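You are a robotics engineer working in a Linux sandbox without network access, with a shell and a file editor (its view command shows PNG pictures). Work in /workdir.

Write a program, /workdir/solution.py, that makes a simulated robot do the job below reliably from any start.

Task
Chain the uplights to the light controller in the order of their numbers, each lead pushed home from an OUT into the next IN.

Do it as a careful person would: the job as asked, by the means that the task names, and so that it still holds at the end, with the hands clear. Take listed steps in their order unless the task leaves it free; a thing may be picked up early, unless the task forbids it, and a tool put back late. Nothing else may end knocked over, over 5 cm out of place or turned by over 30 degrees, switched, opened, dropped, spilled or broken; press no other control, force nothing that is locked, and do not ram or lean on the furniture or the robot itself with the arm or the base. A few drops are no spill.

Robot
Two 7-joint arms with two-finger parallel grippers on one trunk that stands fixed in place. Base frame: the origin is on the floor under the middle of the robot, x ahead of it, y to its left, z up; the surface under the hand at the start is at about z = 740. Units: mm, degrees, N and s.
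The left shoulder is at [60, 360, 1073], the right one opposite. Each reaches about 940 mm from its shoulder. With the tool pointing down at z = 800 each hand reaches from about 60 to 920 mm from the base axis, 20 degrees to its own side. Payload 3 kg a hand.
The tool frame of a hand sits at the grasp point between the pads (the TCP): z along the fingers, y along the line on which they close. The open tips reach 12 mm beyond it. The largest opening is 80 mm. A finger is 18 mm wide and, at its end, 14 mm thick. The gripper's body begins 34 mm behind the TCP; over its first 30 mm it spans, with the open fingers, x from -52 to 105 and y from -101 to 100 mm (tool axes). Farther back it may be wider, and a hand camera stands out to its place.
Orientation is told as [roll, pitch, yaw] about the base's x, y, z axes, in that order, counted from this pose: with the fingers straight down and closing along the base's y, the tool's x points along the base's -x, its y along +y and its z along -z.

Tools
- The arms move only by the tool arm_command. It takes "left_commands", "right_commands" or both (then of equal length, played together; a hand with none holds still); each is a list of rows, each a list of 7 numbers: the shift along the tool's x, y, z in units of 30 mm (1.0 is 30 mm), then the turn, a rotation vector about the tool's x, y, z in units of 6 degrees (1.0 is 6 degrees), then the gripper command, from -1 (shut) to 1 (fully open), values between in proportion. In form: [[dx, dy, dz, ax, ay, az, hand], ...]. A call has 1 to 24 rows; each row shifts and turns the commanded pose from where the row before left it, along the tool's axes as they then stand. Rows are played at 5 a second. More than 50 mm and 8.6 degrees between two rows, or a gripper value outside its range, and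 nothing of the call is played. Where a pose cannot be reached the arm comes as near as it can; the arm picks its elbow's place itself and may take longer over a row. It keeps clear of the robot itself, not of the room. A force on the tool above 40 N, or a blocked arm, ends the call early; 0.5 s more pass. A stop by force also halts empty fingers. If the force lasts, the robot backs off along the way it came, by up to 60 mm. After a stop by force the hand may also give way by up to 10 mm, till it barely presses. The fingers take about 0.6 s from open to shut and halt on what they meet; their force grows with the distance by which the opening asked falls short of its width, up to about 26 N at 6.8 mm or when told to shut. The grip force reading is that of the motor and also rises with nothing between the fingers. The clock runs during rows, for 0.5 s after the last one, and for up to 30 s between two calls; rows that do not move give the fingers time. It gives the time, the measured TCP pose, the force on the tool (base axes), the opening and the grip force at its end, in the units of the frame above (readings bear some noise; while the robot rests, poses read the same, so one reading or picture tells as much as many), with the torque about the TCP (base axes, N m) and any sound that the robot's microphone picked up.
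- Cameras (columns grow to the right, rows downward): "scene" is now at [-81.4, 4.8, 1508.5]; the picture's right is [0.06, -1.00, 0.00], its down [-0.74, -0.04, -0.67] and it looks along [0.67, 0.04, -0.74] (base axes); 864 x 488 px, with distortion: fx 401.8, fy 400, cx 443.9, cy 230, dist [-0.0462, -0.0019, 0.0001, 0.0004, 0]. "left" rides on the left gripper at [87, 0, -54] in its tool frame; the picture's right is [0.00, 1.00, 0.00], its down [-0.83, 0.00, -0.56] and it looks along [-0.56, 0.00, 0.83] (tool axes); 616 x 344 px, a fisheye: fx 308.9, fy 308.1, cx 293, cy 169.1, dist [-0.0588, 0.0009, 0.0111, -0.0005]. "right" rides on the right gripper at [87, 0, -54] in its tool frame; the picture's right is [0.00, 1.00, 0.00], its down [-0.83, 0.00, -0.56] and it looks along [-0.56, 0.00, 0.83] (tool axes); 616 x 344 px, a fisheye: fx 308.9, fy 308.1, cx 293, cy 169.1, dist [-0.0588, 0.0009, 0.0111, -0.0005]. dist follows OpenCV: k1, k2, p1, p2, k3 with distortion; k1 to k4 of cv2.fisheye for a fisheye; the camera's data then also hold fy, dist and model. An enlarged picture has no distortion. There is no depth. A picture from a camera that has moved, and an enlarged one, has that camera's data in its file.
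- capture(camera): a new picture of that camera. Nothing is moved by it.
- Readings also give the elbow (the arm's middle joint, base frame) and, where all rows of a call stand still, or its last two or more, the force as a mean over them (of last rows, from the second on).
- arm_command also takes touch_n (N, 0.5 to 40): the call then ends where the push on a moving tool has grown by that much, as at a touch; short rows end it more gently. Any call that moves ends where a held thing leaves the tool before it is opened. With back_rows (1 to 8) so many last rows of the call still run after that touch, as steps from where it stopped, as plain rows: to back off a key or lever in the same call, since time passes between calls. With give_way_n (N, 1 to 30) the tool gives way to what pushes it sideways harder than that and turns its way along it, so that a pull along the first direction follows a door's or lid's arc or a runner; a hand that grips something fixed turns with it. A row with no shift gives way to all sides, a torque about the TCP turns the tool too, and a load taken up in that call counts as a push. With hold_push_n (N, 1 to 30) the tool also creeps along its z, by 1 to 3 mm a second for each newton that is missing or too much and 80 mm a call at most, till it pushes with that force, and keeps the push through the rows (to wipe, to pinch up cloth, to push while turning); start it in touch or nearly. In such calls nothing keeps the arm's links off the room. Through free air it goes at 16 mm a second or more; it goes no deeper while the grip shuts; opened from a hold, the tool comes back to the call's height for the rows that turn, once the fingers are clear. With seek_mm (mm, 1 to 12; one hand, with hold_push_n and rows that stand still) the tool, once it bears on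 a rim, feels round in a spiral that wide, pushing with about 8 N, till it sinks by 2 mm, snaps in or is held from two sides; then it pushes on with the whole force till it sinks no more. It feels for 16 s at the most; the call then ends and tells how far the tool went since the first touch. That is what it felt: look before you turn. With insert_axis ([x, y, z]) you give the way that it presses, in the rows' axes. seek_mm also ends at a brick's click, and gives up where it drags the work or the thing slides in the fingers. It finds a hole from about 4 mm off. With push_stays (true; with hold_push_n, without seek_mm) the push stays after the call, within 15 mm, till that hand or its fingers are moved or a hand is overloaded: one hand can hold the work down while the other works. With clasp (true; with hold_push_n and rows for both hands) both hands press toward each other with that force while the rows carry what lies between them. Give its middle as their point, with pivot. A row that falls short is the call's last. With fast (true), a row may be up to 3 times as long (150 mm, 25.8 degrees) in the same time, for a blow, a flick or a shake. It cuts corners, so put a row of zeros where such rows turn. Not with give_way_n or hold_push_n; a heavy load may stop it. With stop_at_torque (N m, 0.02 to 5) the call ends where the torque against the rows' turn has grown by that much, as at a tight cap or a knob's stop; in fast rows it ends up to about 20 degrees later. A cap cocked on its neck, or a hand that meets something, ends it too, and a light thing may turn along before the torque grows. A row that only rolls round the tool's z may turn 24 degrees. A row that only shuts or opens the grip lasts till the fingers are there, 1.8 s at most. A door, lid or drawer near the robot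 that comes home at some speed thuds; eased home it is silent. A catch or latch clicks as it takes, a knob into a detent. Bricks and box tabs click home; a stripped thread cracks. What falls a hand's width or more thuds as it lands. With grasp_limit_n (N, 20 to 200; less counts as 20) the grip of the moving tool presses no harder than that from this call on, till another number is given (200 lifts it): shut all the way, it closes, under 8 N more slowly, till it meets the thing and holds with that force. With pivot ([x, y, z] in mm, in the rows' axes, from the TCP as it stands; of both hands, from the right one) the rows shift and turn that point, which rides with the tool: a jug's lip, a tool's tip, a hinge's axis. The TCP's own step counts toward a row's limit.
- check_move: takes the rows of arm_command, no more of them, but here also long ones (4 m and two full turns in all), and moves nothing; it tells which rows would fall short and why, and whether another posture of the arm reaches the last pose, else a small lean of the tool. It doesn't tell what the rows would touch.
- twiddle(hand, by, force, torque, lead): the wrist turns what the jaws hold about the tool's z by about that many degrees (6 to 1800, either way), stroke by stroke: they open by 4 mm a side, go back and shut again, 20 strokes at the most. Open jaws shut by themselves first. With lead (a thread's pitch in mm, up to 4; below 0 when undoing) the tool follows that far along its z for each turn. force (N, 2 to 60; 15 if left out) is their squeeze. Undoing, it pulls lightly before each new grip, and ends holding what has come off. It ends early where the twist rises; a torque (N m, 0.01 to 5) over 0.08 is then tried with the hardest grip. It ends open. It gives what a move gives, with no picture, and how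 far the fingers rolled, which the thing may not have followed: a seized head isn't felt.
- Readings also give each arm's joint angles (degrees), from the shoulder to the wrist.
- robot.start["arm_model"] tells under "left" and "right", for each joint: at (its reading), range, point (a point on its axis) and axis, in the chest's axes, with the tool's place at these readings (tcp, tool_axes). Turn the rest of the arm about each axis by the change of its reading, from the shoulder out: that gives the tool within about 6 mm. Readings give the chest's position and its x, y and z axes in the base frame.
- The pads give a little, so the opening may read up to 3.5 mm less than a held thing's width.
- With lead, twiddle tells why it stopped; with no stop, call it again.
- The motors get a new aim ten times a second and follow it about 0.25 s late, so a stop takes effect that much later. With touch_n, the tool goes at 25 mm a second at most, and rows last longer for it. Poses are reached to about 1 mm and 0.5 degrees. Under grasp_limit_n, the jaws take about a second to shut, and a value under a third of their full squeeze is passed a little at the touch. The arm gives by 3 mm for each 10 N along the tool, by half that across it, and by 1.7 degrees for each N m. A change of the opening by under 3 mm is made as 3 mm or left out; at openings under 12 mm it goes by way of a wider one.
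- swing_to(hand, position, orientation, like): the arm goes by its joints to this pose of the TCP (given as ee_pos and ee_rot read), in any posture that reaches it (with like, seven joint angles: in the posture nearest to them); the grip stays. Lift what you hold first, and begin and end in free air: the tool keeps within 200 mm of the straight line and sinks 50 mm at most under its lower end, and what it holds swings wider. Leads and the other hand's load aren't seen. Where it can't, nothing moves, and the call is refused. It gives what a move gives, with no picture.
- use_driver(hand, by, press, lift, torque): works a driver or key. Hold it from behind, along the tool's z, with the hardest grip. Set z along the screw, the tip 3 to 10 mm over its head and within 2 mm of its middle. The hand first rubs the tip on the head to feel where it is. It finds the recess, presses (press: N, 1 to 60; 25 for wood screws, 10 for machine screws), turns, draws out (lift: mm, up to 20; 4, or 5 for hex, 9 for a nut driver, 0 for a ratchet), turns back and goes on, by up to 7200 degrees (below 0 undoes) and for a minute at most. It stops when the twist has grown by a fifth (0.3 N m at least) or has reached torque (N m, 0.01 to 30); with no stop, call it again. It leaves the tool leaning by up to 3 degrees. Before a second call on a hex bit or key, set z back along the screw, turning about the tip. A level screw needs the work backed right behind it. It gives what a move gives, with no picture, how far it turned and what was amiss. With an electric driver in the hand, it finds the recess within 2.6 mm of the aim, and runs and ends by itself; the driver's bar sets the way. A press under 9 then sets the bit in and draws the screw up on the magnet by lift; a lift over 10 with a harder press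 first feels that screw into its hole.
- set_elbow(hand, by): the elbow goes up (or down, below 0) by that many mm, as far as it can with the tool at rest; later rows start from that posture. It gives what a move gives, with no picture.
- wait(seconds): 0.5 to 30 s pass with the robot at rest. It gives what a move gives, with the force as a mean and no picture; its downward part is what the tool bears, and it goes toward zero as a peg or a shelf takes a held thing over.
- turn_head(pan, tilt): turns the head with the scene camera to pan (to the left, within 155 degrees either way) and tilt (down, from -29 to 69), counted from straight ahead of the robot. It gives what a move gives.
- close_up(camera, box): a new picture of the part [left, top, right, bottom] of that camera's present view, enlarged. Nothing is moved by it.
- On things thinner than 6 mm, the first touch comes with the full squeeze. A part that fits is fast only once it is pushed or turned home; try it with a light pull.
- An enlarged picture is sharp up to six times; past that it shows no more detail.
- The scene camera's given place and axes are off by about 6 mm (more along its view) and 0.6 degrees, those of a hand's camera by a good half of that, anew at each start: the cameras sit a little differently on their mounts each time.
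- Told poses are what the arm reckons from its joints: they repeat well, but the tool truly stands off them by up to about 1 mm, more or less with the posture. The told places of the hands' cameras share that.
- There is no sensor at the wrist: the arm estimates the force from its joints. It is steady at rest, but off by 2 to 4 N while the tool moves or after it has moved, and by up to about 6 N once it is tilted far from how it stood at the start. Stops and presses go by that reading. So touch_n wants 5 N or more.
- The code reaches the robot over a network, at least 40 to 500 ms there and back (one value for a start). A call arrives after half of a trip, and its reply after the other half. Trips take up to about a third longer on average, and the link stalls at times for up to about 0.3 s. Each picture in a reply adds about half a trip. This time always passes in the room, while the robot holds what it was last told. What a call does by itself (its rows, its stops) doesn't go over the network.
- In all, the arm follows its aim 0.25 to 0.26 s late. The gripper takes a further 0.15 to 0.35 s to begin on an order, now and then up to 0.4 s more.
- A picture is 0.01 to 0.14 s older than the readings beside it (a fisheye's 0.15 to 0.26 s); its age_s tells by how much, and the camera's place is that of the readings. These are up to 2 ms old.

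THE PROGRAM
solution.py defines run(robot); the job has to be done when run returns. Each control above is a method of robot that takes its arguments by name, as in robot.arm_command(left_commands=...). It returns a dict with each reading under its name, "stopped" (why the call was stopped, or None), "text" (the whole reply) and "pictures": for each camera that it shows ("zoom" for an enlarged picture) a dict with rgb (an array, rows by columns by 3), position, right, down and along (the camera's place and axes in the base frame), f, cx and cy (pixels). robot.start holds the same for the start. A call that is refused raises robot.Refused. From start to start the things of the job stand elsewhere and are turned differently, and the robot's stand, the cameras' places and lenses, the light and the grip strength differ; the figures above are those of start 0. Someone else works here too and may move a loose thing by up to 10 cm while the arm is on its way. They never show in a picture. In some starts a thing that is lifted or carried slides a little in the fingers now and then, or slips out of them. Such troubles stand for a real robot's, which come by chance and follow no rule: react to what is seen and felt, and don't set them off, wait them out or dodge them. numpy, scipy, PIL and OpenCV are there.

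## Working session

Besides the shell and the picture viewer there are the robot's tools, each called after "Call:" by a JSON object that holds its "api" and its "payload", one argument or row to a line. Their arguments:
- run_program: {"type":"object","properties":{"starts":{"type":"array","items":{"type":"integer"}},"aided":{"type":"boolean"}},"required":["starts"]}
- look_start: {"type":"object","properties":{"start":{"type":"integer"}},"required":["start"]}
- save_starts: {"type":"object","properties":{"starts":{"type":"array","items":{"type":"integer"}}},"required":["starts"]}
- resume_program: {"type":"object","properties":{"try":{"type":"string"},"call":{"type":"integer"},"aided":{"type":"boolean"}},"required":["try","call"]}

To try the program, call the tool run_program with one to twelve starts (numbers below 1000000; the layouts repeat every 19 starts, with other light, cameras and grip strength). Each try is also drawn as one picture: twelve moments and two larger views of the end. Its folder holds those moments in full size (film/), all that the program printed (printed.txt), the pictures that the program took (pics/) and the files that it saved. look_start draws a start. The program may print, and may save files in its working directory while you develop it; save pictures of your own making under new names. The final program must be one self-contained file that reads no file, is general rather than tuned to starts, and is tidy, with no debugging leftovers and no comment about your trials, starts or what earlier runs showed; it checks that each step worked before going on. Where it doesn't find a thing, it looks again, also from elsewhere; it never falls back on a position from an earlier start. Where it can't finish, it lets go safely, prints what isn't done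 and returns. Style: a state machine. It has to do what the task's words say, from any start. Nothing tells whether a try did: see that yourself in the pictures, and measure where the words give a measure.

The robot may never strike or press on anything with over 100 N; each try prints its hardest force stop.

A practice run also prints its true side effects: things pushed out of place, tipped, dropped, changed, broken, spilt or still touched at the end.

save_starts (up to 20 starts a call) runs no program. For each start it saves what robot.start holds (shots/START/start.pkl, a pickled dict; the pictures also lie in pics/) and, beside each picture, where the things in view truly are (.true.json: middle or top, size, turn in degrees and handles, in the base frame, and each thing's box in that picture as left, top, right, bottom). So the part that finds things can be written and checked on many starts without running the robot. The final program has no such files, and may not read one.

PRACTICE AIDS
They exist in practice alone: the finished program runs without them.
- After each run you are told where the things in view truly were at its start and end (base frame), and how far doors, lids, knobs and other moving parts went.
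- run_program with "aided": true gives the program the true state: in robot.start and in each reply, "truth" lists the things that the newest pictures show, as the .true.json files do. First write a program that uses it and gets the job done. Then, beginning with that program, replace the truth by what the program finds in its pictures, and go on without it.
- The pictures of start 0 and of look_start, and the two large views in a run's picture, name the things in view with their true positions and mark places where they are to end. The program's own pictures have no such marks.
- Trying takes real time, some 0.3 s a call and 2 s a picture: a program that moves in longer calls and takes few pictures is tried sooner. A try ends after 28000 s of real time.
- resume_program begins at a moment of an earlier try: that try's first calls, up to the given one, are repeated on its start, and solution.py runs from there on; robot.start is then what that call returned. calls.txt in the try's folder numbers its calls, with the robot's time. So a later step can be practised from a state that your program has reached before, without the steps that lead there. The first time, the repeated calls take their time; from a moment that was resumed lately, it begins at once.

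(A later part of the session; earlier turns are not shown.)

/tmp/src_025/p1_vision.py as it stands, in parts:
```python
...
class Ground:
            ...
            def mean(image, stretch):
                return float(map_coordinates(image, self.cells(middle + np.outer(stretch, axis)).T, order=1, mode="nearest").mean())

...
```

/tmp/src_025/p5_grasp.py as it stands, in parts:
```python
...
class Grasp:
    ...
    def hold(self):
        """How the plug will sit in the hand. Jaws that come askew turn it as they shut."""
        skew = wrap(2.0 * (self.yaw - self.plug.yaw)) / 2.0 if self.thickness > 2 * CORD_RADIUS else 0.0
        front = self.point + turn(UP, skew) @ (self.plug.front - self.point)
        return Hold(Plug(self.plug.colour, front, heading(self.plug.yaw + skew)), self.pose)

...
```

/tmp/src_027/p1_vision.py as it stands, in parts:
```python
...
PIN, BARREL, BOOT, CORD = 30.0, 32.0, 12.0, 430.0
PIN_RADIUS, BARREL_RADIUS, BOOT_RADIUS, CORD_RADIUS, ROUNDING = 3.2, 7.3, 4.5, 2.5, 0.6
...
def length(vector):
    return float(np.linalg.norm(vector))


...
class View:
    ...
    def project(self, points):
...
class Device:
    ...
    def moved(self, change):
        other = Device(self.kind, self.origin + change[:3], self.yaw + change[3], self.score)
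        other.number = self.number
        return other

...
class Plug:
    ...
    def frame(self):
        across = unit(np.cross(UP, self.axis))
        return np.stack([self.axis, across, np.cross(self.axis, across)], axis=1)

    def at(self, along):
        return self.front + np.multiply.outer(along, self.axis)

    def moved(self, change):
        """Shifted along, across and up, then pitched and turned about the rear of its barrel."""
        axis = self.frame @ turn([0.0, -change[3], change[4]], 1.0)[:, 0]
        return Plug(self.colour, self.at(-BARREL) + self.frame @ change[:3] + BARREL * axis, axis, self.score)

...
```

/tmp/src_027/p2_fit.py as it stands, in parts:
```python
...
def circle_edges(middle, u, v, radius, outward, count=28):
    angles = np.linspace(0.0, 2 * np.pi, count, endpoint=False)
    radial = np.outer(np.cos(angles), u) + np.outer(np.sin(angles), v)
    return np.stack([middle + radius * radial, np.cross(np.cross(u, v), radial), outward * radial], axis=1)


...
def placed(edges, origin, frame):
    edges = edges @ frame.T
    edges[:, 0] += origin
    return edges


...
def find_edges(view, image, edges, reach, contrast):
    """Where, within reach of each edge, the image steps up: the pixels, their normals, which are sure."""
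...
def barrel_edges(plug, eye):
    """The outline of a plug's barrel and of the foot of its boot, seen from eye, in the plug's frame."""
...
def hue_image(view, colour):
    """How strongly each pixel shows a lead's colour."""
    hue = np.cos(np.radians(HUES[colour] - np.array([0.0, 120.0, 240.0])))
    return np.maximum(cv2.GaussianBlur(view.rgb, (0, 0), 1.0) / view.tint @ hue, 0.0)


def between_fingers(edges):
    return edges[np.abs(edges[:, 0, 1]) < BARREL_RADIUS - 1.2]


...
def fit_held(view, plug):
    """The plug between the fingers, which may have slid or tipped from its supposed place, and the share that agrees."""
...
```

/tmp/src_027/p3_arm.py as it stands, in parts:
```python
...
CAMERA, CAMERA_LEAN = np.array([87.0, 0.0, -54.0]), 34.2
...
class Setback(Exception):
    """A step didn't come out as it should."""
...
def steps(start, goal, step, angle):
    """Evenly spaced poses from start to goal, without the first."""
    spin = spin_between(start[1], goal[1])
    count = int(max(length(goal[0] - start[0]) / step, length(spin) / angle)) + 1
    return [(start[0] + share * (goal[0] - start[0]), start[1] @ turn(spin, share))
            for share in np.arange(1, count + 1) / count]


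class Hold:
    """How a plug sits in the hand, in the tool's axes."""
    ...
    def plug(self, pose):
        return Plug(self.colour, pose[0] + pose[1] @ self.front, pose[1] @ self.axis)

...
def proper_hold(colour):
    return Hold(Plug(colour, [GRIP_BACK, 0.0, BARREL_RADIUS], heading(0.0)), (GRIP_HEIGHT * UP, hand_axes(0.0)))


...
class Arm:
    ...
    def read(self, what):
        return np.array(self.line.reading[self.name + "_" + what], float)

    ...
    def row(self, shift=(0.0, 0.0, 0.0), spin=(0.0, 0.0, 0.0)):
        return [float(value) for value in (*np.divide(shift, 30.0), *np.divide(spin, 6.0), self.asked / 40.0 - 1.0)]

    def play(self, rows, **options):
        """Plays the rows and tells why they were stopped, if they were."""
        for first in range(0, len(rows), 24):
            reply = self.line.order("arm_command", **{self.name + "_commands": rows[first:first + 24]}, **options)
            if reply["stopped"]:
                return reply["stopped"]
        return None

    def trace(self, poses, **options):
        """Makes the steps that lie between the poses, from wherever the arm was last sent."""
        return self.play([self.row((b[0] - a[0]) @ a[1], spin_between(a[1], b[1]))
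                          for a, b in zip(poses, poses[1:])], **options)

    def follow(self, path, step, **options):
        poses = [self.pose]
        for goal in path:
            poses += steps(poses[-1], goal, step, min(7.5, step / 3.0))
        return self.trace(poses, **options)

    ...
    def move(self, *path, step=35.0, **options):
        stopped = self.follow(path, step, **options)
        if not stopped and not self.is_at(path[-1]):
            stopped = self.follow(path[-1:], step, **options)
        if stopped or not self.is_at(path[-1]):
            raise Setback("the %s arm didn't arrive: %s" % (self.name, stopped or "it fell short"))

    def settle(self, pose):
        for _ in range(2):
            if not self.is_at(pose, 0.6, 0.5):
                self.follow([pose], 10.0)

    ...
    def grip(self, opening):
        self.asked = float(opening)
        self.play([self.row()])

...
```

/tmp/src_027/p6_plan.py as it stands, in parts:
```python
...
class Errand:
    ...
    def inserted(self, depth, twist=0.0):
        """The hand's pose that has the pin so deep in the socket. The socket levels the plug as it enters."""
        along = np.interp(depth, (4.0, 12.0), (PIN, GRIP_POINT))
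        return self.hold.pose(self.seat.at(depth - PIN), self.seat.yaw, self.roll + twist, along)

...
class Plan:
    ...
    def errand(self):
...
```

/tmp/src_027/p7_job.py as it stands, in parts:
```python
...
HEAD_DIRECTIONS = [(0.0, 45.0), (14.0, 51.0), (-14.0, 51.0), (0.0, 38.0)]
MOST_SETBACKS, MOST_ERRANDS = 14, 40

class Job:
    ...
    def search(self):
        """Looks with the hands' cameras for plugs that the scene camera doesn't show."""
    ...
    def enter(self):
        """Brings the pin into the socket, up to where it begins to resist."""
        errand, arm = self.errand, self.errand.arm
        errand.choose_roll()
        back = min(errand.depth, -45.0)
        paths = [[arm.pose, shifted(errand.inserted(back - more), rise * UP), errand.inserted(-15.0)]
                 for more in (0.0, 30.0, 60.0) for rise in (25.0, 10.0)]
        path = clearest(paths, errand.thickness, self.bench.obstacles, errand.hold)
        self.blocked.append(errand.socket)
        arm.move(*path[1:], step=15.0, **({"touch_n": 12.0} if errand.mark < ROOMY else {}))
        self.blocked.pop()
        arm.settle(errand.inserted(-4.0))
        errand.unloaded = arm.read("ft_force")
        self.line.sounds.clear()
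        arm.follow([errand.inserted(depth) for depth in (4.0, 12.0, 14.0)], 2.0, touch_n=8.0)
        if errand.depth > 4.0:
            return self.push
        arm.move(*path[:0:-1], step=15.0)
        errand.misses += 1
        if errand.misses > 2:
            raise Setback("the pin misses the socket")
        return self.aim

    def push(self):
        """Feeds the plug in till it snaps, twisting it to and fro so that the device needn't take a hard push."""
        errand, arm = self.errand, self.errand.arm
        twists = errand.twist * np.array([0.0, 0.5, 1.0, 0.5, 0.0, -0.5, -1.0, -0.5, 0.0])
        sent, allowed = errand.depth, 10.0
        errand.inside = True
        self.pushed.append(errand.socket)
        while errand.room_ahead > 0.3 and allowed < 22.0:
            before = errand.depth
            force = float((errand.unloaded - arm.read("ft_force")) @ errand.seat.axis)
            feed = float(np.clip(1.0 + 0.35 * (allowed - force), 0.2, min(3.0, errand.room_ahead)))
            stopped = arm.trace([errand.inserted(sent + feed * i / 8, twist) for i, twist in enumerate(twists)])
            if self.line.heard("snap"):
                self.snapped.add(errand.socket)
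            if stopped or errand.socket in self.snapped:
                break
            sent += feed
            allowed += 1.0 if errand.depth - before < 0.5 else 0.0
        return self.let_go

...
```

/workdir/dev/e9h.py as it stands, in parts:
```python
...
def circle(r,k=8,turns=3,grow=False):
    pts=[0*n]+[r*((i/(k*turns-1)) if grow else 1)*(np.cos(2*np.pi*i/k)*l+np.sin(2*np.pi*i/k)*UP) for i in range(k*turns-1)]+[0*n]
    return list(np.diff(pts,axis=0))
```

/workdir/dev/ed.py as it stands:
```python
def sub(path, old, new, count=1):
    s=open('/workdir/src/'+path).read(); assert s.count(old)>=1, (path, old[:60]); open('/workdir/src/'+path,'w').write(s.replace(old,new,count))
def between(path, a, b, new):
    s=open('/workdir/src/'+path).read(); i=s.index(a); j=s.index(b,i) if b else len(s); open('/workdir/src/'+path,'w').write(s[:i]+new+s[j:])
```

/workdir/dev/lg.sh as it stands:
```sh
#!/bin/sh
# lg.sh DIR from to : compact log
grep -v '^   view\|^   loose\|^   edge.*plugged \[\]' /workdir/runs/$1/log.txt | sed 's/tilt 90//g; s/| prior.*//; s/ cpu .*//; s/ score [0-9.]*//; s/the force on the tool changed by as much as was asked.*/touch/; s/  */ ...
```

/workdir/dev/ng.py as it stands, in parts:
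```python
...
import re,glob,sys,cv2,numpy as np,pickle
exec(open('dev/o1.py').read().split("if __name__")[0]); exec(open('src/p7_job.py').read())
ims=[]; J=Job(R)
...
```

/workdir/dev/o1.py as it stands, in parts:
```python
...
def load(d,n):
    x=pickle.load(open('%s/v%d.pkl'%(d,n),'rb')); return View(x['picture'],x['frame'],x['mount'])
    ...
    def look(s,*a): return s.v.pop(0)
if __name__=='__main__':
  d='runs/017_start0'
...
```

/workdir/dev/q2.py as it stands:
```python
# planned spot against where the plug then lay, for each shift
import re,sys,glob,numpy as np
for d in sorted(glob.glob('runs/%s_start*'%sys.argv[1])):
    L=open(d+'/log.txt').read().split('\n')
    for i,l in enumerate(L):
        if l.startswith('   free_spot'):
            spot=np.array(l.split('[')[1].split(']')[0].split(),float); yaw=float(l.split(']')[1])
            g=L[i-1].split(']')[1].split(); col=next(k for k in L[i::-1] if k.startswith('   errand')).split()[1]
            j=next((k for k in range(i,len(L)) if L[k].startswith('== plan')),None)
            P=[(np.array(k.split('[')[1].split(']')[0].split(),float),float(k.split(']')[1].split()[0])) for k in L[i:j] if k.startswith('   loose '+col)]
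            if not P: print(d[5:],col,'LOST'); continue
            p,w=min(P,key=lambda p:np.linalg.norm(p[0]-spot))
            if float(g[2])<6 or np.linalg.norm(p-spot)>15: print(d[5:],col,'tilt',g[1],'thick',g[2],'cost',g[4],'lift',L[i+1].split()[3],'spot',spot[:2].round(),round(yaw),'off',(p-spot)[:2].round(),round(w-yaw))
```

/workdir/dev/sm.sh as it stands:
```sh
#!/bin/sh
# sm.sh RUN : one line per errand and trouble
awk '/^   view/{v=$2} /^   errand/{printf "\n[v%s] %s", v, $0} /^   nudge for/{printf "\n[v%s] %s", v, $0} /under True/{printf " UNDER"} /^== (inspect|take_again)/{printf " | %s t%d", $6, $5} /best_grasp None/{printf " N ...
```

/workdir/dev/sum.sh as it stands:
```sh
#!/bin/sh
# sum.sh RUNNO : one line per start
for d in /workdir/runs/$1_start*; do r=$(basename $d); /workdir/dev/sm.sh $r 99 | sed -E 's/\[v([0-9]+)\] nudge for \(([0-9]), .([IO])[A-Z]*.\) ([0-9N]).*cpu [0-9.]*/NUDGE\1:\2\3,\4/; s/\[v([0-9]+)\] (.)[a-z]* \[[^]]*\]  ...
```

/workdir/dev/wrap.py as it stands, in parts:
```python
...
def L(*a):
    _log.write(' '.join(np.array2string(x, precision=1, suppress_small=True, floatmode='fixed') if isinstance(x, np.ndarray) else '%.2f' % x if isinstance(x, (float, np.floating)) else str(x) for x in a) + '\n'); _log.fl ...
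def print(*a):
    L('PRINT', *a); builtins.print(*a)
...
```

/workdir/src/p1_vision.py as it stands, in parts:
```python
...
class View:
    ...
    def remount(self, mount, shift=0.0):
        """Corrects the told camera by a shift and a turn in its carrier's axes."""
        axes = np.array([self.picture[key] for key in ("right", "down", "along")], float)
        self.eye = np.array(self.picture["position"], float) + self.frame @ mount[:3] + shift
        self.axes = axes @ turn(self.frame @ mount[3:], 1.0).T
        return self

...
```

```bash
cd /workdir; dev/sum.sh 027; python3 dev/q1.py 027; python3 dev/q2.py 027; grep -B14 -A3 "limit at 40" runs/027_start43/log.txt | cut -c1-170
```

```text
43: ; NUDGE12:1I,2 F40; NUDGE14:1I,2; 17y>2O aside r SHIFT; 20b>2I l*; 24r>0O l*; 28r>1I r SHED*; 32b>1O r*; 36y>3I r*; 40y>2O r*; real 1175.18; 
48: ; 12b>2I l*; 16r>0O l*; 20r>1I r SHED*; 24b>1O r*; 28y>3I r*; 32y>2O l SHED*; real 1064.37; 
50: ; 12b>2I l*; 16r>0O l*; 20r>1I r SHIFT; 23r>1I r; ! enter: the pin misses the socket; 30r>1I r*; 34b>1O r*; 38y>3I r*; 42y>2O l*; real 1147.49; 
51: ; 13y>2O aside l PIN SHIFT; 16b>2I l*; 20r>0O l*; 24r>1I l CORD SHIFT; 27r>1I l*; 31b>1O l*; 35y>2O l REFUSED*; 39y>3I r*; real 1052.17; 
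52: ; 12b>2I l*; 16r>1I l*; 20r>0O l SHIFT; 23r>0O l*; 27b>1O r*; 31y>3I r*; 35y>2O l REFUSED SHIFT SHED; 38y>2O l*; real 1120.71; 
54: ; 12b>2I l*; 16b>1O aside r SHIFT; 19r>1I l*; 23r>0O l*; 27b>1O r*; 31y>3I r*; 35y>2O r*; real 995.38; 
55: ; 12b>2I l*; 16b>1O aside r SHIFT; 19r>0O l*; 23r>1I r SHIFT SHED; 26r>1I r*; 30b>1O r*; 34y>3I r*; 38y>2O l*; real 1015.13; 
56: ; 12b>2I l*; 16r>0O l*; 20r>1I l SHED*; 24b>1O r*; 28y>3I r*; 32y>2O l CORD SHIFT SHED; 35y>2O l*; real 1077.08; 
58: ; 13y>2O aside r SHIFT; 17b>2I l*; 22y>2O aside r SHIFT; 25r>0O l*; 29r>1I r CORD BRUSH SHIFT SHED; 32r>1I r*; 36b>1O r*; 40y>3I r*; 44y>2O r*; real 1143.19; 
61: ; NUDGE12:2O,1; 15b>2I l*; 20y>2O aside r SHIFT; 24y>2O aside r SHIFT; 28r>0O l*; 33r>1I r SHED*; 38b>1O r SHIFT; 41b>1O r*; 45y>2O r*; 49y>3I r SHIFT; 52y>3I r*; real 1394.61; 
63: ; NUDGE12:3I,3; NUDGE14:3I,3; 17b>2I l*; 22y>2O l*; 27r>0O l*; 32r>1I l SHED*; 37b>1O r*; 41y>3I r*; real 1197.06; 
91: ; NUDGE12:2O,1; NUDGE14:3I,3; 17y>2O aside r SHIFT; 20b>2I l*; 24r>0O l*; 28r>1I l SHIFT SHED; 31r>1I l*; 35b>1O r*; 39y>2O l*; 43y>3I r*; real 1306.37; 
027_start43 gaps ['0.0', '0.0', '0.1', '1.3', '1.3', '1.1'] 
027_start48 gaps ['0.2', '0.8', '1.2', '1.0', '1.9', '1.3'] 
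027_start50 gaps ['0.5', '2.1', '1.1', '1.5', '2.6', '1.2'] held [0.2, 0.3, -0.8] p-6 s0.84 (red 0.00 (1, 'IN') ,)
027_start51 gaps ['0.3', '0.4', '0.5', '1.5', '1.7', '1.2'] 
027_start52 gaps ['-0.5', '0.2', '0.7', '0.3', '1.8', '0.3'] 
027_start54 gaps ['-0.2', '0.9', '1.1', '1.1', '2.4', '1.0'] 
027_start55 gaps ['-0.4', '-0.4', '-0.6', '-0.5', '1.3', '0.3'] 
027_start56 gaps ['0.6', '0.5', '0.4', '1.6', '1.6', '1.1'] 
027_start58 gaps ['0.1', '0.9', '-0.0', '0.5', '0.8', '-0.2'] 
027_start61 gaps ['-0.3', '1.2', '-0.2', '0.9', '1.3', '0.8'] held [-0.7, 0.4, 2.8] p8 s0.86 (yellow -22.50 (3, 'IN') ,)
027_start63 gaps ['-0.0', '0.2', '0.6', '1.3', '2.1', '1.8'] 
027_start91 gaps ['0.3', '0.7', '0.1', '0.3', '2.5', '2.0'] 
027_start51 red tilt 28.00 thick 5.00 cost 7.90 lift 2 spot [633. 178.] 0 off [2. 0.] 0
027_start52 yellow tilt 28.00 thick 14.60 cost 7.50 lift 4 spot [487. -23.] -2 off [ 3. 36.] 24
027_start56 yellow tilt 28.00 thick 5.00 cost 7.30 lift 4 spot [542. -63.] -5 off [2. 2.] -3
027_start58 red tilt 0.00 thick 5.00 cost 9.70 lift 4 spot [663. -39.] -4 off [7. 6.] 4
   view 12
   devices 0:[730, 231] 3.8 () 1:[749, -113] -11.2 () 2:[707, 33] 2.5 () 3:[687, -299] 1.1 ()
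   edge [414.2 -39.9 740.1] wall -626.89 plugged []
   loose red [518.8 359.1 747.3] 30.00 0.96 
   loose red [624.8 179.1 747.3] 30.00 0.96 
   loose yellow [ 652.4 -187.0  747.3] -15.00 0.91 
   loose yellow [ 600.4 -387.0  747.3] -15.00 0.89 
   loose blue [ 603.8 -108.8  747.3] 22.50 0.97 
   loose blue [557.8  83.2 747.3] 22.50 0.97 
== plan #35 t 58.10
   posture R 19.49 3 cpu 0.89
   nudge for (1, 'IN') 2 [708.7 -12.3 792.1] [28.0  1.2  0.0] moved 23.40 to [729.5  33.3 740.1] 9.15 right cpu 8.06
== make_room #35 t 58.10
   swing right [ 645.5  -14.4 1010.0] J [101, 60, -82, 109, 66, 46, -6] off [3, 159, 65] dt 16.20
   ! arm_command #39 stopped in row 13 (right hand): the force on the tool passed its limit at 40 N (the readings are from after the stop); the commanded pose is now the 
== let_go #40 t 82.50
== survey #42 t 86.00
   swing right [ 380.0 -340.0 1200.0] J [1, -44, 2, 139, 1, 85, 2] off [0] dt 3.80
```

```bash
cd /workdir && dev/lg.sh 027_start50 | grep -v "(held)" | grep -B34 -A32 "pin misses" | cut -c1-150; grep -n "view\|== aim\|PRINT" runs/027_start50/log.txt | grep -A1 "== aim\|PRINT" | grep -o "view.*\|PRINT" | tr '\n' ' '
```

```text
 errand red [666.0 64.8] 0.00 (1, 'IN') [[999], [31], [261, 52]]
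 roll_and_twist 42.00 4.50 5.08 clear 4.65
 posture R 24.97 4
== inspect #112 t 213.90 right (1, 'IN') red J [2, -43, 4, 138, 3, 85, 4] op 23.70
 swing right [ 580.0 64.8 1010.0] J [89, 45, -66, 91, 42, 72, 16] off [3, 137, 67, 108] dt 10.90
 fit_plug [663.7 61.8 747.3] 2.85 share 0.86 moved [-2.3 -0.0 -0.0] pitch -0.01 dyaw 2.85 
 best_grasp [636.8 60.5 747.3] 2.85 28.00 14.60 cost 0.00 PROPER gap 14.20 clear 13.80
 shifting False lifting 2 place [632.2 60.2 756.5] top [603.1 59.5 825.0]
== take #115 t 225.80 right (1, 'IN') red J [89, 44, -66, 91, 42, 72, 16] op 23.70
== aim #121 t 235.00 right (1, 'IN') red J [91, 60, -52, 106, 60, 22, 6] op 13.30
 locate_device uplight [784.4 -70.1 738.9] -4.60 share 0.72 moved [ 2.6 -1.8 -1.4] 0.04 
 fit_held [700.1 -16.2 850.7] share 0.86 moved [-0.7 -0.6 -2.0] pitch -4.79 
== enter #124 t 237.90 right (1, 'IN') red J [84, 59, -57, 104, 58, 26, 6] op 13.30
 roll_and_twist 42.00 4.50 4.94 clear 3.76
 ! arm_command #128 stopped in row 5 (right hand): touch
 #128 d 0.62 off [-2.7 2.9] F [ 0.2 -1.6 0.7] op 13.30 | 
== aim #129 t 250.00 right (1, 'IN') red J [58, 44, -32, 107, 128, 30, -61] op 13.30
 locate_device uplight [784.6 -70.1 738.6] -4.56 share 0.71 moved [ 0.2 -0.0 -0.2] 0.04 
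 fit_held [702.7 -18.8 847.6] share 0.84 moved [ 0.2 0.3 -0.8] pitch -5.96 
== enter #132 t 253.10 right (1, 'IN') red J [82, 57, -53, 104, 54, 24, 8] op 13.30
 roll_and_twist 42.00 4.50 4.90 clear 3.48
 #134 d -3.94 off [-3.6 3.7] F [0.9 0.2 0.3] op 13.30 | 
 #135 d -3.58 off [-4.0 5.0] F [0.3 0.6 0.3] op 13.30 | 
 ! arm_command #136 stopped in row 4 (right hand): touch
 #136 d -0.96 off [-4.3 5.0] F [ 0.2 -1.1 -0.3] op 13.30 | 
== aim #137 t 264.60 right (1, 'IN') red J [52, 42, -25, 106, 127, 27, -64] op 13.30
 locate_device uplight [784.5 -70.1 738.4] -4.55 share 0.71 moved [-0.0 0.0 -0.2] 0.01 
 fit_held [703.0 -18.7 850.5] share 0.84 moved [-0.4 -0.4 1.6] pitch -2.08 
== enter #140 t 267.70 right (1, 'IN') red J [80, 54, -51, 105, 50, 22, 10] op 13.30
 roll_and_twist 42.00 4.50 4.90 clear 3.44
 #142 d -4.42 off [-1.6 1.4] F [-0.9 -1.2 -1.3] op 13.30 | 
 #143 d -3.14 off [-1.6 2.6] F [-1.2 -1.1 -0.9] op 13.30 | 
 ! arm_command #144 stopped in row 5 (right hand): touch
 #144 d 0.46 off [-1.4 1.7] F [-0.9 0.6 0.2] op 13.30 | 
PRINT Setback in enter: the pin misses the socket
== recover #145 t 279.40 right (1, 'IN') red J [44, 41, -16, 104, 127, 23, -69] op 13.30
== lay_down #145 t 279.40 right (1, 'IN') red J [44, 41, -16, 104, 127, 23, -69] op 13.30
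== let_go #147 t 284.30 right (1, 'IN') red J [77, 64, -39, 97, 50, 14, 11] op 13.30
== survey #149 t 288.30
 swing right [ 380.0 -319.2 1200.0] J [2, -43, 4, 138, 3, 85, 4] off [0] dt 3.50
 devices 0:[752, 254] 5.8 () 1:[782, -70] -4.7 () 2:[755, 79] -0.3 () 3:[795, -234] 3.7 ()
 edge [459.3 12.7 740.2] wall -581.55 plugged [((0, 'OUT'), 'red', 0.73, 0.5), ((2, 'IN'), 'blue', 0.84, 1.4)]
== plan #155 t 294.20
 errand red [664.3 64.4] 0.00 (1, 'IN') [[999], [32], [259, 51]]
 roll_and_twist 42.00 4.50 5.09 clear 4.74
 posture R 24.79 3
== inspect #155 t 294.20 right (1, 'IN') red J [2, -43, 4, 138, 3, 85, 4] op 23.70
 swing right [ 578.3 64.4 1010.0] J [89, 44, -66, 92, 42, 72, 16] off [3, 137, 67] dt 11.00
 fit_plug [662.6 61.1 747.3] 3.16 share 0.86 moved [-0.1 1.1 -0.0] pitch -0.00 dyaw 3.16 
 best_grasp [635.8 59.6 747.3] 3.16 28.00 14.60 cost 0.00 PROPER gap 14.51 clear 13.80
 shifting False lifting 2 place [631.2 59.3 756.5] top [602.1 58.6 825.0]
== take #158 t 306.20 right (1, 'IN') red J [89, 44, -66, 92, 42, 72, 16] op 23.70
== aim #164 t 315.90 right (1, 'IN') red J [90, 59, -51, 106, 60, 21, 5] op 13.30
 locate_device uplight [784.5 -70.2 738.7] -4.61 share 0.71 moved [ 2.2 -0.6 -1.6] 0.04 
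 fit_held [701.5 -19.3 851.9] share 0.84 moved [ 0.0 -1.2 -0.9] pitch -2.33 
== enter #167 t 318.70 right (1, 'IN') red J [84, 59, -56, 104, 58, 26, 6] op 13.30
 roll_and_twist 42.00 4.50 4.93 clear 3.66
 #170 d 13.01 off [0.3 0.7] F [ 4.0 0.1 -1.2] | 
== push #170 t 329.30 right (1, 'IN') red J [51, 56, -31, 92, 122, 32, -52] op 13.70
 #171 d 15.64 off [0.6 0.7] F [ 4.9 -0.8 -1.2] | 
 #172 d 17.11 off [0.3 0.4] F [7.2 1.3 1.7] | 
 #173 d 17.68 off [0.7 0.5] F [ 9.2 0.7 -0.4] | 
 #174 d 20.38 off [0.8 0.5] F [5.9 0.2 0.9] | 
 #175 d 22.99 off [0.7 0.2] F [6.1 0.7 1.4] | 
 #176 d 24.98 off [0.8 0.2] F [5.3 0.0 0.2] | 
 ! arm_command #177 None snap
 #177 d 27.59 off [ 0.9 -0.2] F [ 6.1 0.7 -2.1] | 
view 14 view 18 view 25 view 26 view 27 PRINT view 28 view 32 view 36 view 40 view 44 
```

```bash
cd /workdir && for r in 027_start43 025_start24; do grep -A16 "nudge for" runs/$r/log.txt | grep "nudge for\|devices\|!" | cut -c1-150; done; for r in runs/02[2-7]_*; do grep -A6 "== make_room" $r/log.txt | grep " ! arm" | cut -c1-100 | sed "s|^|$r|"; done; cat > dev/hv.py <<'E'
# hv.py RUN n... : in-hand fit overlays
import sys,pickle,re
exec(open('dev/o1.py').read().split("if __name__")[0])
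d='runs/'+sys.argv[1]; L=open(d+'/log.txt').read().split('\n'); ims=[]
for n in map(int,sys.argv[2:]):
    V=load(d,n); i=L.index('   view %d'%n); col=next(k for k in L[i::-1] if k.startswith('== aim')).split()[8]
    pose=(np.array(V.picture['position'])-V.frame@CAMERA,V.frame); p0=proper_hold(col).plug(pose); p,s=fit_held(V,p0)
    a=cv2.resize(V.picture['rgb'][:,:,::-1],None,fx=2,fy=2,interpolation=cv2.INTER_CUBIC)
    for q in V.project(placed(between_fingers(barrel_edges(p,V.eye)),p.front,p.frame)[:,0]): cv2.circle(a,tuple(np.int32(2*q+.5)),1,(0,255,0),-1)
    c=np.int32(2*V.project(p.at(-BARREL))); a=a[max(c[1]-250,0):c[1]+250,c[0]-190:c[0]+190]; a=cv2.resize(a,(380,500))
    cv2.putText(a,'%d p%.1f s%.2f %s'%(n,np.degrees(np.arcsin(p.axis[2])),s,((p.front-p0.front)@p0.frame).round(1)),(3,16),0,.5,(0,255,255),1); ims.append(a)
cv2.imwrite('v/a.png',np.hstack(ims))
E
python3 dev/hv.py 027_start50 25 26 27 32
```

```text
   nudge for (1, 'IN') 2 [708.7 -12.3 792.1] [28.0  1.2  0.0] moved 23.40 to [729.5  33.3 740.1] 9.15 right cpu 8.06
   ! arm_command #39 stopped in row 13 (right hand): the force on the tool passed its limit at 40 N (the readings are from after the stop); the comman
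   devices 0:[730, 231] 3.8 () 1:[749, -113] -11.2 () 2:[718, 26] 8.8 () 3:[687, -299] 1.1 ()
   nudge for (1, 'IN') 2 [725.0 -18.6 792.1] [14.7 -2.9  0.0] moved 10.07 to [729.1  22.2 740.1] 13.67 right cpu 6.27
   ! arm_command #50 stopped in row 11 (right hand): the force on the tool changed by as much as was asked; the commanded pose now lies on the row's l
   devices 0:[730, 231] 3.8 () 1:[749, -113] -11.2 () 2:[726, 19] 14.6 () 3:[687, -299] 1.1 ()
   nudge for (1, 'IN') 2 [708.2 -11.8 792.2] [28.0  1.2  0.0] moved 23.40 to [728.9  33.9 740.2] 9.22 right cpu 9.01
   ! arm_command #39 stopped in row 11 (right hand): the force on the tool changed by as much as was asked; the commanded pose now lies on the row's l
   devices 0:[730, 232] 3.7 () 1:[749, -114] -11.1 () 2:[715, 25] 8.8 () 3:[686, -300] 1.0 ()
   nudge for (1, 'IN') 2 [722.3 -19.3 792.3] [14.8  2.3  0.0] moved 12.71 to [727.6  27.0 740.3] 12.28 right cpu 9.67
   devices 0:[729, 232] 3.7 () 1:[749, -114] -11.1 () 2:[723, 20] 13.8 () 3:[686, -300] 1.0 ()
runs/022_start25   ! arm_command #39 stopped in row 12 (right hand): the force on the tool changed by as much as was
runs/023_start53   ! arm_command #43 stopped in row 14 (right hand): the force on the tool passed its limit at 40 N 
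runs/025_start24   ! arm_command #39 stopped in row 11 (right hand): the force on the tool changed by as much as was
runs/025_start44   ! arm_command #39 stopped in row 13 (right hand): the force on the tool changed by as much as was
runs/025_start44   ! arm_command #50 stopped in row 13 (right hand): the force on the tool changed by as much as was
runs/027_start43   ! arm_command #39 stopped in row 13 (right hand): the force on the tool passed its limit at 40 N 
runs/027_start43   ! arm_command #50 stopped in row 11 (right hand): the force on the tool changed by as much as was
runs/027_start63   ! arm_command #39 stopped in row 11 (right hand): the force on the tool changed by as much as was
runs/027_start63   ! arm_command #50 stopped in row 15 (right hand): the force on the tool changed by as much as was
runs/027_start91   ! arm_command #50 stopped in row 15 (right hand): the force on the tool changed by as much as was
```

View /workdir/v/a.png

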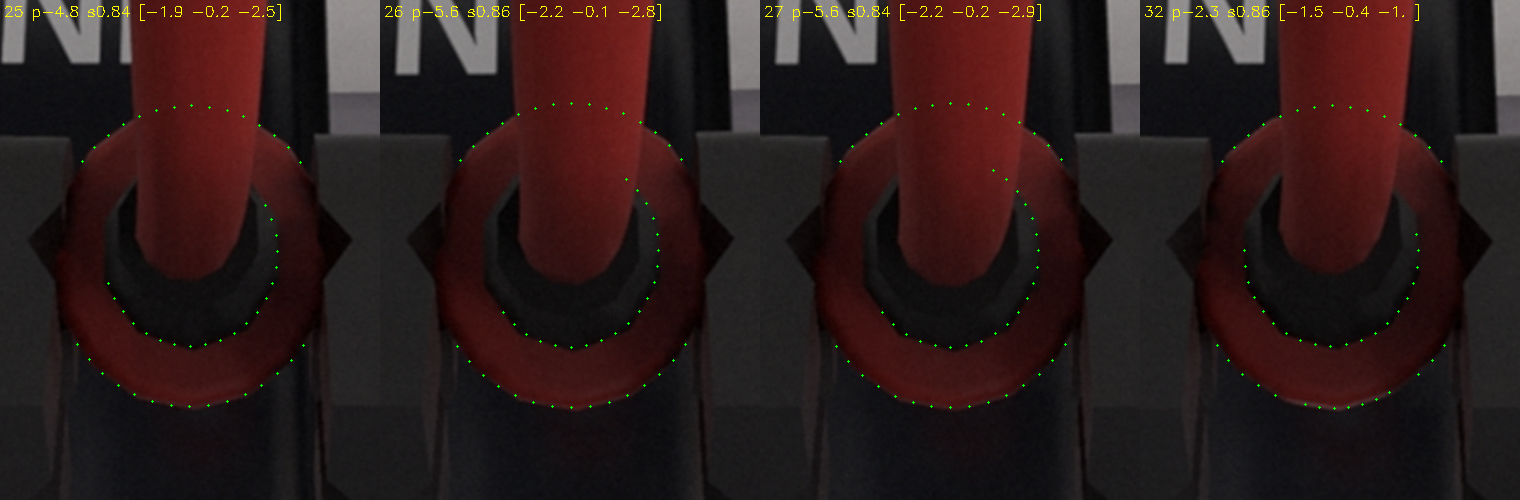

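```bash
cd /workdir && cat dev/h2.py; grep -h "fit_held" runs/024_start2[23]/log.txt | cut -c1-170 | head -8; python3 - <<'E'
import pickle
x=pickle.load(open('/workdir/runs/024_start22/v14.pkl','rb')); print([a for a in x['truth'] if 'plug' in a['name']][:1])
E
```

```text
import pickle,glob,time,sys,re,os
for f in sorted(glob.glob('src/p*.py')): exec(open(f).read())
rng=np.random.default_rng(0)
C=pickle.load(open('dev/held.pkl','rb'))
C=[c for c in C if not (c[0].endswith('021_start6') and c[1]>46 and c[1] not in (110,120)) and not c[0][5:8] in ('017',)]
E=[]
for d,n,c,a in C:
    p=pickle.load(open('%s/v%d.pkl'%(d,n),'rb'))
    v=View(p['picture'],p['frame'],p['mount'])
    pitch=a['tilt']-90; axis=turn(UP,a['yaw']+90)@turn([0,1,0],-pitch)[:,0]
    T=Plug(c,np.array(a['centre'])+7*axis,axis)
    yaw=yaw_of(np.cross(p['frame'][:,1],UP))
    def err(q): return np.append((q.at(-20)-T.at(-20))@T.frame,np.degrees(np.arcsin(q.axis[2]))-pitch)
    T0=Plug(c,T.front,turn(UP,yaw)@turn([0,1,0],-pitch)[:,0])
    base,s0=fit_plug(v,T0,(2.0,2.0,2.0,3.0,0.5),(3.0,1.5,0.8),between_fingers)
    line='%s %3d %-6s old %s %.2f |'%(d[5:],n,c,err(base).round(1),s0)
    for k in range(2):
        ch=np.array([rng.uniform(-8,8),0,rng.uniform(-9,9),rng.uniform(-12,12),0])*(k>0)
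        T1=base.moved(ch); t=time.time()
        q,s=fit_held(v,T1); line+=' %s %.2f'%(err(q).round(1),s); E.append((k,*(err(q)-err(base)),s))
    print(line,'%.1fs'%(time.time()-t))
E=np.array(E)
for k in (0,1): print(k,E[E[:,0]==k].mean(axis=0).round(2),E[E[:,0]==k].std(axis=0).round(2))
   fit_held [689.3 103.3 850.1] share 0.88 moved [-0.5 -0.5 -1.8] pitch 0.40 err [-0.5 -0.6 -1.9] yaw 0.2 tilt 91
   fit_held [690.6 233.2 810.1] share 0.88 moved [-0.6 -0.8 -1.3] pitch -0.57 err [-0.4 -0.5 -1.8] yaw 0.3 tilt 90
   fit_held [679.2 -56.3 851.5] share 0.88 moved [-1.0  0.4 -1.2] pitch -0.31 err [-0.8  0.6 -0.5] yaw -0.0 tilt 90
   fit_held [ 667.0 -146.4  851.9] share 0.88 moved [ 0.2 -0.1 -1.0] pitch 0.10 err [-1.   0.5 -1.1] yaw 0.6 tilt 90
   fit_held [ 674.8 -203.1  852.2] share 0.88 moved [-1.1  0.2 -0.8] pitch -0.04 err [-1.1  0.5 -0.8] yaw 0.1 tilt 90
   fit_held [674.0  14.5 850.8] share 0.86 moved [-1.0 -0.4 -2.0] pitch 2.07 err [-0.8 -0.5 -1.4] yaw -0.4 tilt 92
   fit_held [657.0  37.5 850.9] share 0.88 moved [-1.5 -0.5 -0.1] pitch 0.32 err [ 0.   0.1 -0.2] yaw 0.7 tilt 90
   fit_held [634.3 213.6 811.8] share 0.88 moved [-0.8 -0.2 -0.1] pitch -0.03 err [ 0.3  0.1 -0.2] yaw 0.2 tilt 90
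[{'name': 'red plug', 'centre': [671.0, 248.0, 748.0], 'size': [15.0, 15.0, 74.0], 'yaw': -90.0, 'tilt': 90, 'foot_top_z': [740.0, 755.0]}]
```

```bash
cd /workdir && cat > dev/h7.py <<'E'
import sys,pickle,re,glob
exec(open('dev/o1.py').read().split("if __name__")[0])
x,y,z=np.eye(3); out=[]
for d in sorted(glob.glob('runs/02[2-47]_start*'))[int(sys.argv[1])::2]:
    L=open(d+'/log.txt').read().split('\n')
    for i,l in enumerate(L):
        if l.startswith('   fit_held'):
            n=int(next(k for k in L[i::-1] if k.startswith('   view')).split()[1]); col=next(k for k in L[i::-1] if k.startswith('== aim')).split()[8]
            t=re.search(r'tilt (\d+)',l); V=load(d,n); pose=(np.array(V.picture['position'])-V.frame@CAMERA,V.frame)
            p,s=fit_held(V,proper_hold(col).plug(pose))
            e=circle_edges(-(BARREL+BOOT)*x,y,z,CORD_RADIUS,-1.0,48); e=placed(e[e[:,0,2]>1.7],p.front,p.frame)
            px,nn,sure=find_edges(V,hue_image(V,col),e,1.5,12.); miss=((px-V.project(e[:,0]))*nn).sum(1)*length(e[0,0]-V.eye)/V.focal[0]
            out.append((d[5:],n,col,float(t.group(1))-90 if t else np.nan,np.degrees(np.arcsin(p.axis[2])),np.median(miss[sure]) if sure.any() else np.nan,miss[sure].std() if sure.any() else np.nan,sure.mean()))
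pickle.dump(out,open('/tmp/h7_%s.pkl'%sys.argv[1],'wb'))
E
python3 dev/h7.py 0 & python3 dev/h7.py 1; wait; python3 - <<'E'
import pickle,numpy as np
R=sum([pickle.load(open('/tmp/h7_%d.pkl'%k,'rb')) for k in (0,1)],[]); A=np.array([r[3:] for r in R]); ok=~np.isnan(A[:,0])&~np.isnan(A[:,2])
print(len(A),ok.sum(),'fit-truth',(A[ok,1]-A[ok,0]).mean().round(2),(A[ok,1]-A[ok,0]).std().round(2),'miss',np.nanpercentile(A[:,2],[2,10,50,90,98]).round(2))
print('corr',np.corrcoef(A[ok,1]-A[ok,0],A[ok,2])[0,1].round(2), 'truth pitch', np.unique(A[ok,0],return_counts=True))
for c in ('red','blue','yellow'): print(c,np.nanmedian([r[5] for r in R if r[2]==c]).round(2))
m=np.nanmedian(A[:,2])
for r in R:
    if r[4]<-2.2 or abs(r[5]-m)>0.3 or abs(r[3]-r[4])>1.5: print(r[:3],np.round(r[3:],2))
E
```

```text
167 92 fit-truth -0.09 0.3 miss [-0.05  0.57  0.67  0.8   1.1 ]
corr -0.25 truth pitch (array([-2., -1.,  0.,  1.,  2.,  3.,  4.,  5.]), array([ 2,  4, 64, 13,  5,  2,  1,  1]))
red 0.69
blue 0.65
yellow 0.68
('024_start33', 18, 'red') [0.   0.3  1.2  0.07 1.  ]
('024_start33', 25, 'red') [ 1.    1.33 -0.06  0.09  1.  ]
('027_start50', 25, 'red') [  nan -4.8   1.07  0.08  1.  ]
('027_start50', 26, 'red') [  nan -5.6   1.12  0.09  1.  ]
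('027_start50', 27, 'red') [  nan -5.57  1.03  0.09  1.  ]
('027_start50', 32, 'red') [  nan -2.32  0.72  0.05  1.  ]
('027_start52', 18, 'red') [ nan 1.14 0.98 0.1  1.  ]
('027_start52', 25, 'red') [  nan  1.01 -0.02  0.06  1.  ]
('027_start52', 29, 'blue') [  nan -0.39  1.02  0.1   1.  ]
('027_start58', 34, 'red') [  nan -2.34  0.64  0.11  1.  ]
('023_start26', 30, 'yellow') [ 0.   -0.06  1.06  0.09  1.  ]
('023_start26', 37, 'yellow') [ 0.    0.25 -0.02  0.09  1.  ]
('024_start23', 47, 'yellow') [ 0.   -0.06  1.02  0.1   1.  ]
('024_start23', 51, 'yellow') [-1.   -0.68 -0.12  0.16  1.  ]
('024_start30', 33, 'yellow') [ 0.   -0.05  1.05  0.08  1.  ]
('024_start30', 40, 'yellow') [ 0.    0.08 -0.24  0.15  1.  ]
('024_start35', 25, 'red') [1.   1.09 0.03 0.05 1.  ]
('027_start54', 21, 'red') [  nan -0.19  1.26  0.08  1.  ]
('027_start54', 25, 'red') [ nan 0.19 0.18 0.04 1.  ]
('027_start61', 47, 'yellow') [  nan -0.27  1.14  0.13  1.  ]
('027_start61', 54, 'yellow') [  nan  7.58 -0.12  0.11  1.  ]
```

```bash
cd /workdir && python3 - <<'E'
exec(open('dev/ed.py').read())
between('p7_job.py','        arm.settle(errand.inserted(-4.0))','    def push(self):','''        plug, pose = errand.hold.plug(arm.pose), arm.pose
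        for pitch in PITCH_DOUBTS:
            errand.hold = Hold(plug.moved([0.0, 0.0, 0.0, pitch, 0.0]), pose)
            arm.settle(errand.inserted(-4.0))
            errand.unloaded = arm.read("ft_force")
            self.line.sounds.clear()
            arm.follow([errand.inserted(depth) for depth in (4.0, 12.0, 14.0)], 2.0, touch_n=8.0)
            if errand.depth > 4.0:
                return self.push
            arm.follow([errand.inserted(-4.0)], 5.0)
        errand.hold = Hold(plug, pose)
        arm.move(*path[:0:-1], step=15.0)
        errand.misses += 1
        if errand.misses > 1:
            raise Setback("the pin misses the socket")
        return self.aim

''')
sub('p7_job.py','"""Brings the pin into the socket, up to where it begins to resist."""','''"""Brings the pin into the socket, up to where it begins to resist.

        The plug's pitch is hard to see from behind, so a pin that misses is tried higher and lower."""''')
sub('p7_job.py','MOST_SETBACKS, MOST_ERRANDS','PITCH_DOUBTS = (0.0, 2.2, -2.2, -4.4)\nMOST_SETBACKS, MOST_ERRANDS')
E
cat > dev/drop.py <<'E'

MOST_SETBACKS = 10
_rng = [None]; _drops = [0]; _mv = Arm.move
def _move(s, *path, **o):
    j = _job[0]
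    if _rng[0] is None: _rng[0] = np.random.default_rng(int(abs(s.first_picture['rgb'][::9, ::9].astype(int).sum())))
    r = _rng[0]; e = j.errand
    if e and j.state in ('aim', 'enter', 'lay_down') and s.asked == 0.0 and s.opening > 2 and _drops[0] < 3 and r.random() < 0.22 and (j.state != 'enter' or e.depth < -30):
        poses = [s.pose]
        for g in path: poses += steps(poses[-1], g, 15.0, 5.0)
        k = int(r.integers(1, len(poses))); _drops[0] += 1
        s.trace(poses[:k + 1]); s.grip(30.0); s.play([s.row()] * 2); s.grip(0.0); print('DROP', j.state, s.pose[0].round(), 'op', s.opening)
        raise Setback('the plug left the fingers')
    return _mv(s, *path, **o)
Arm.move = _move
E
dev/build.sh dev/drop.py
```

```text
2008 solution.py
```

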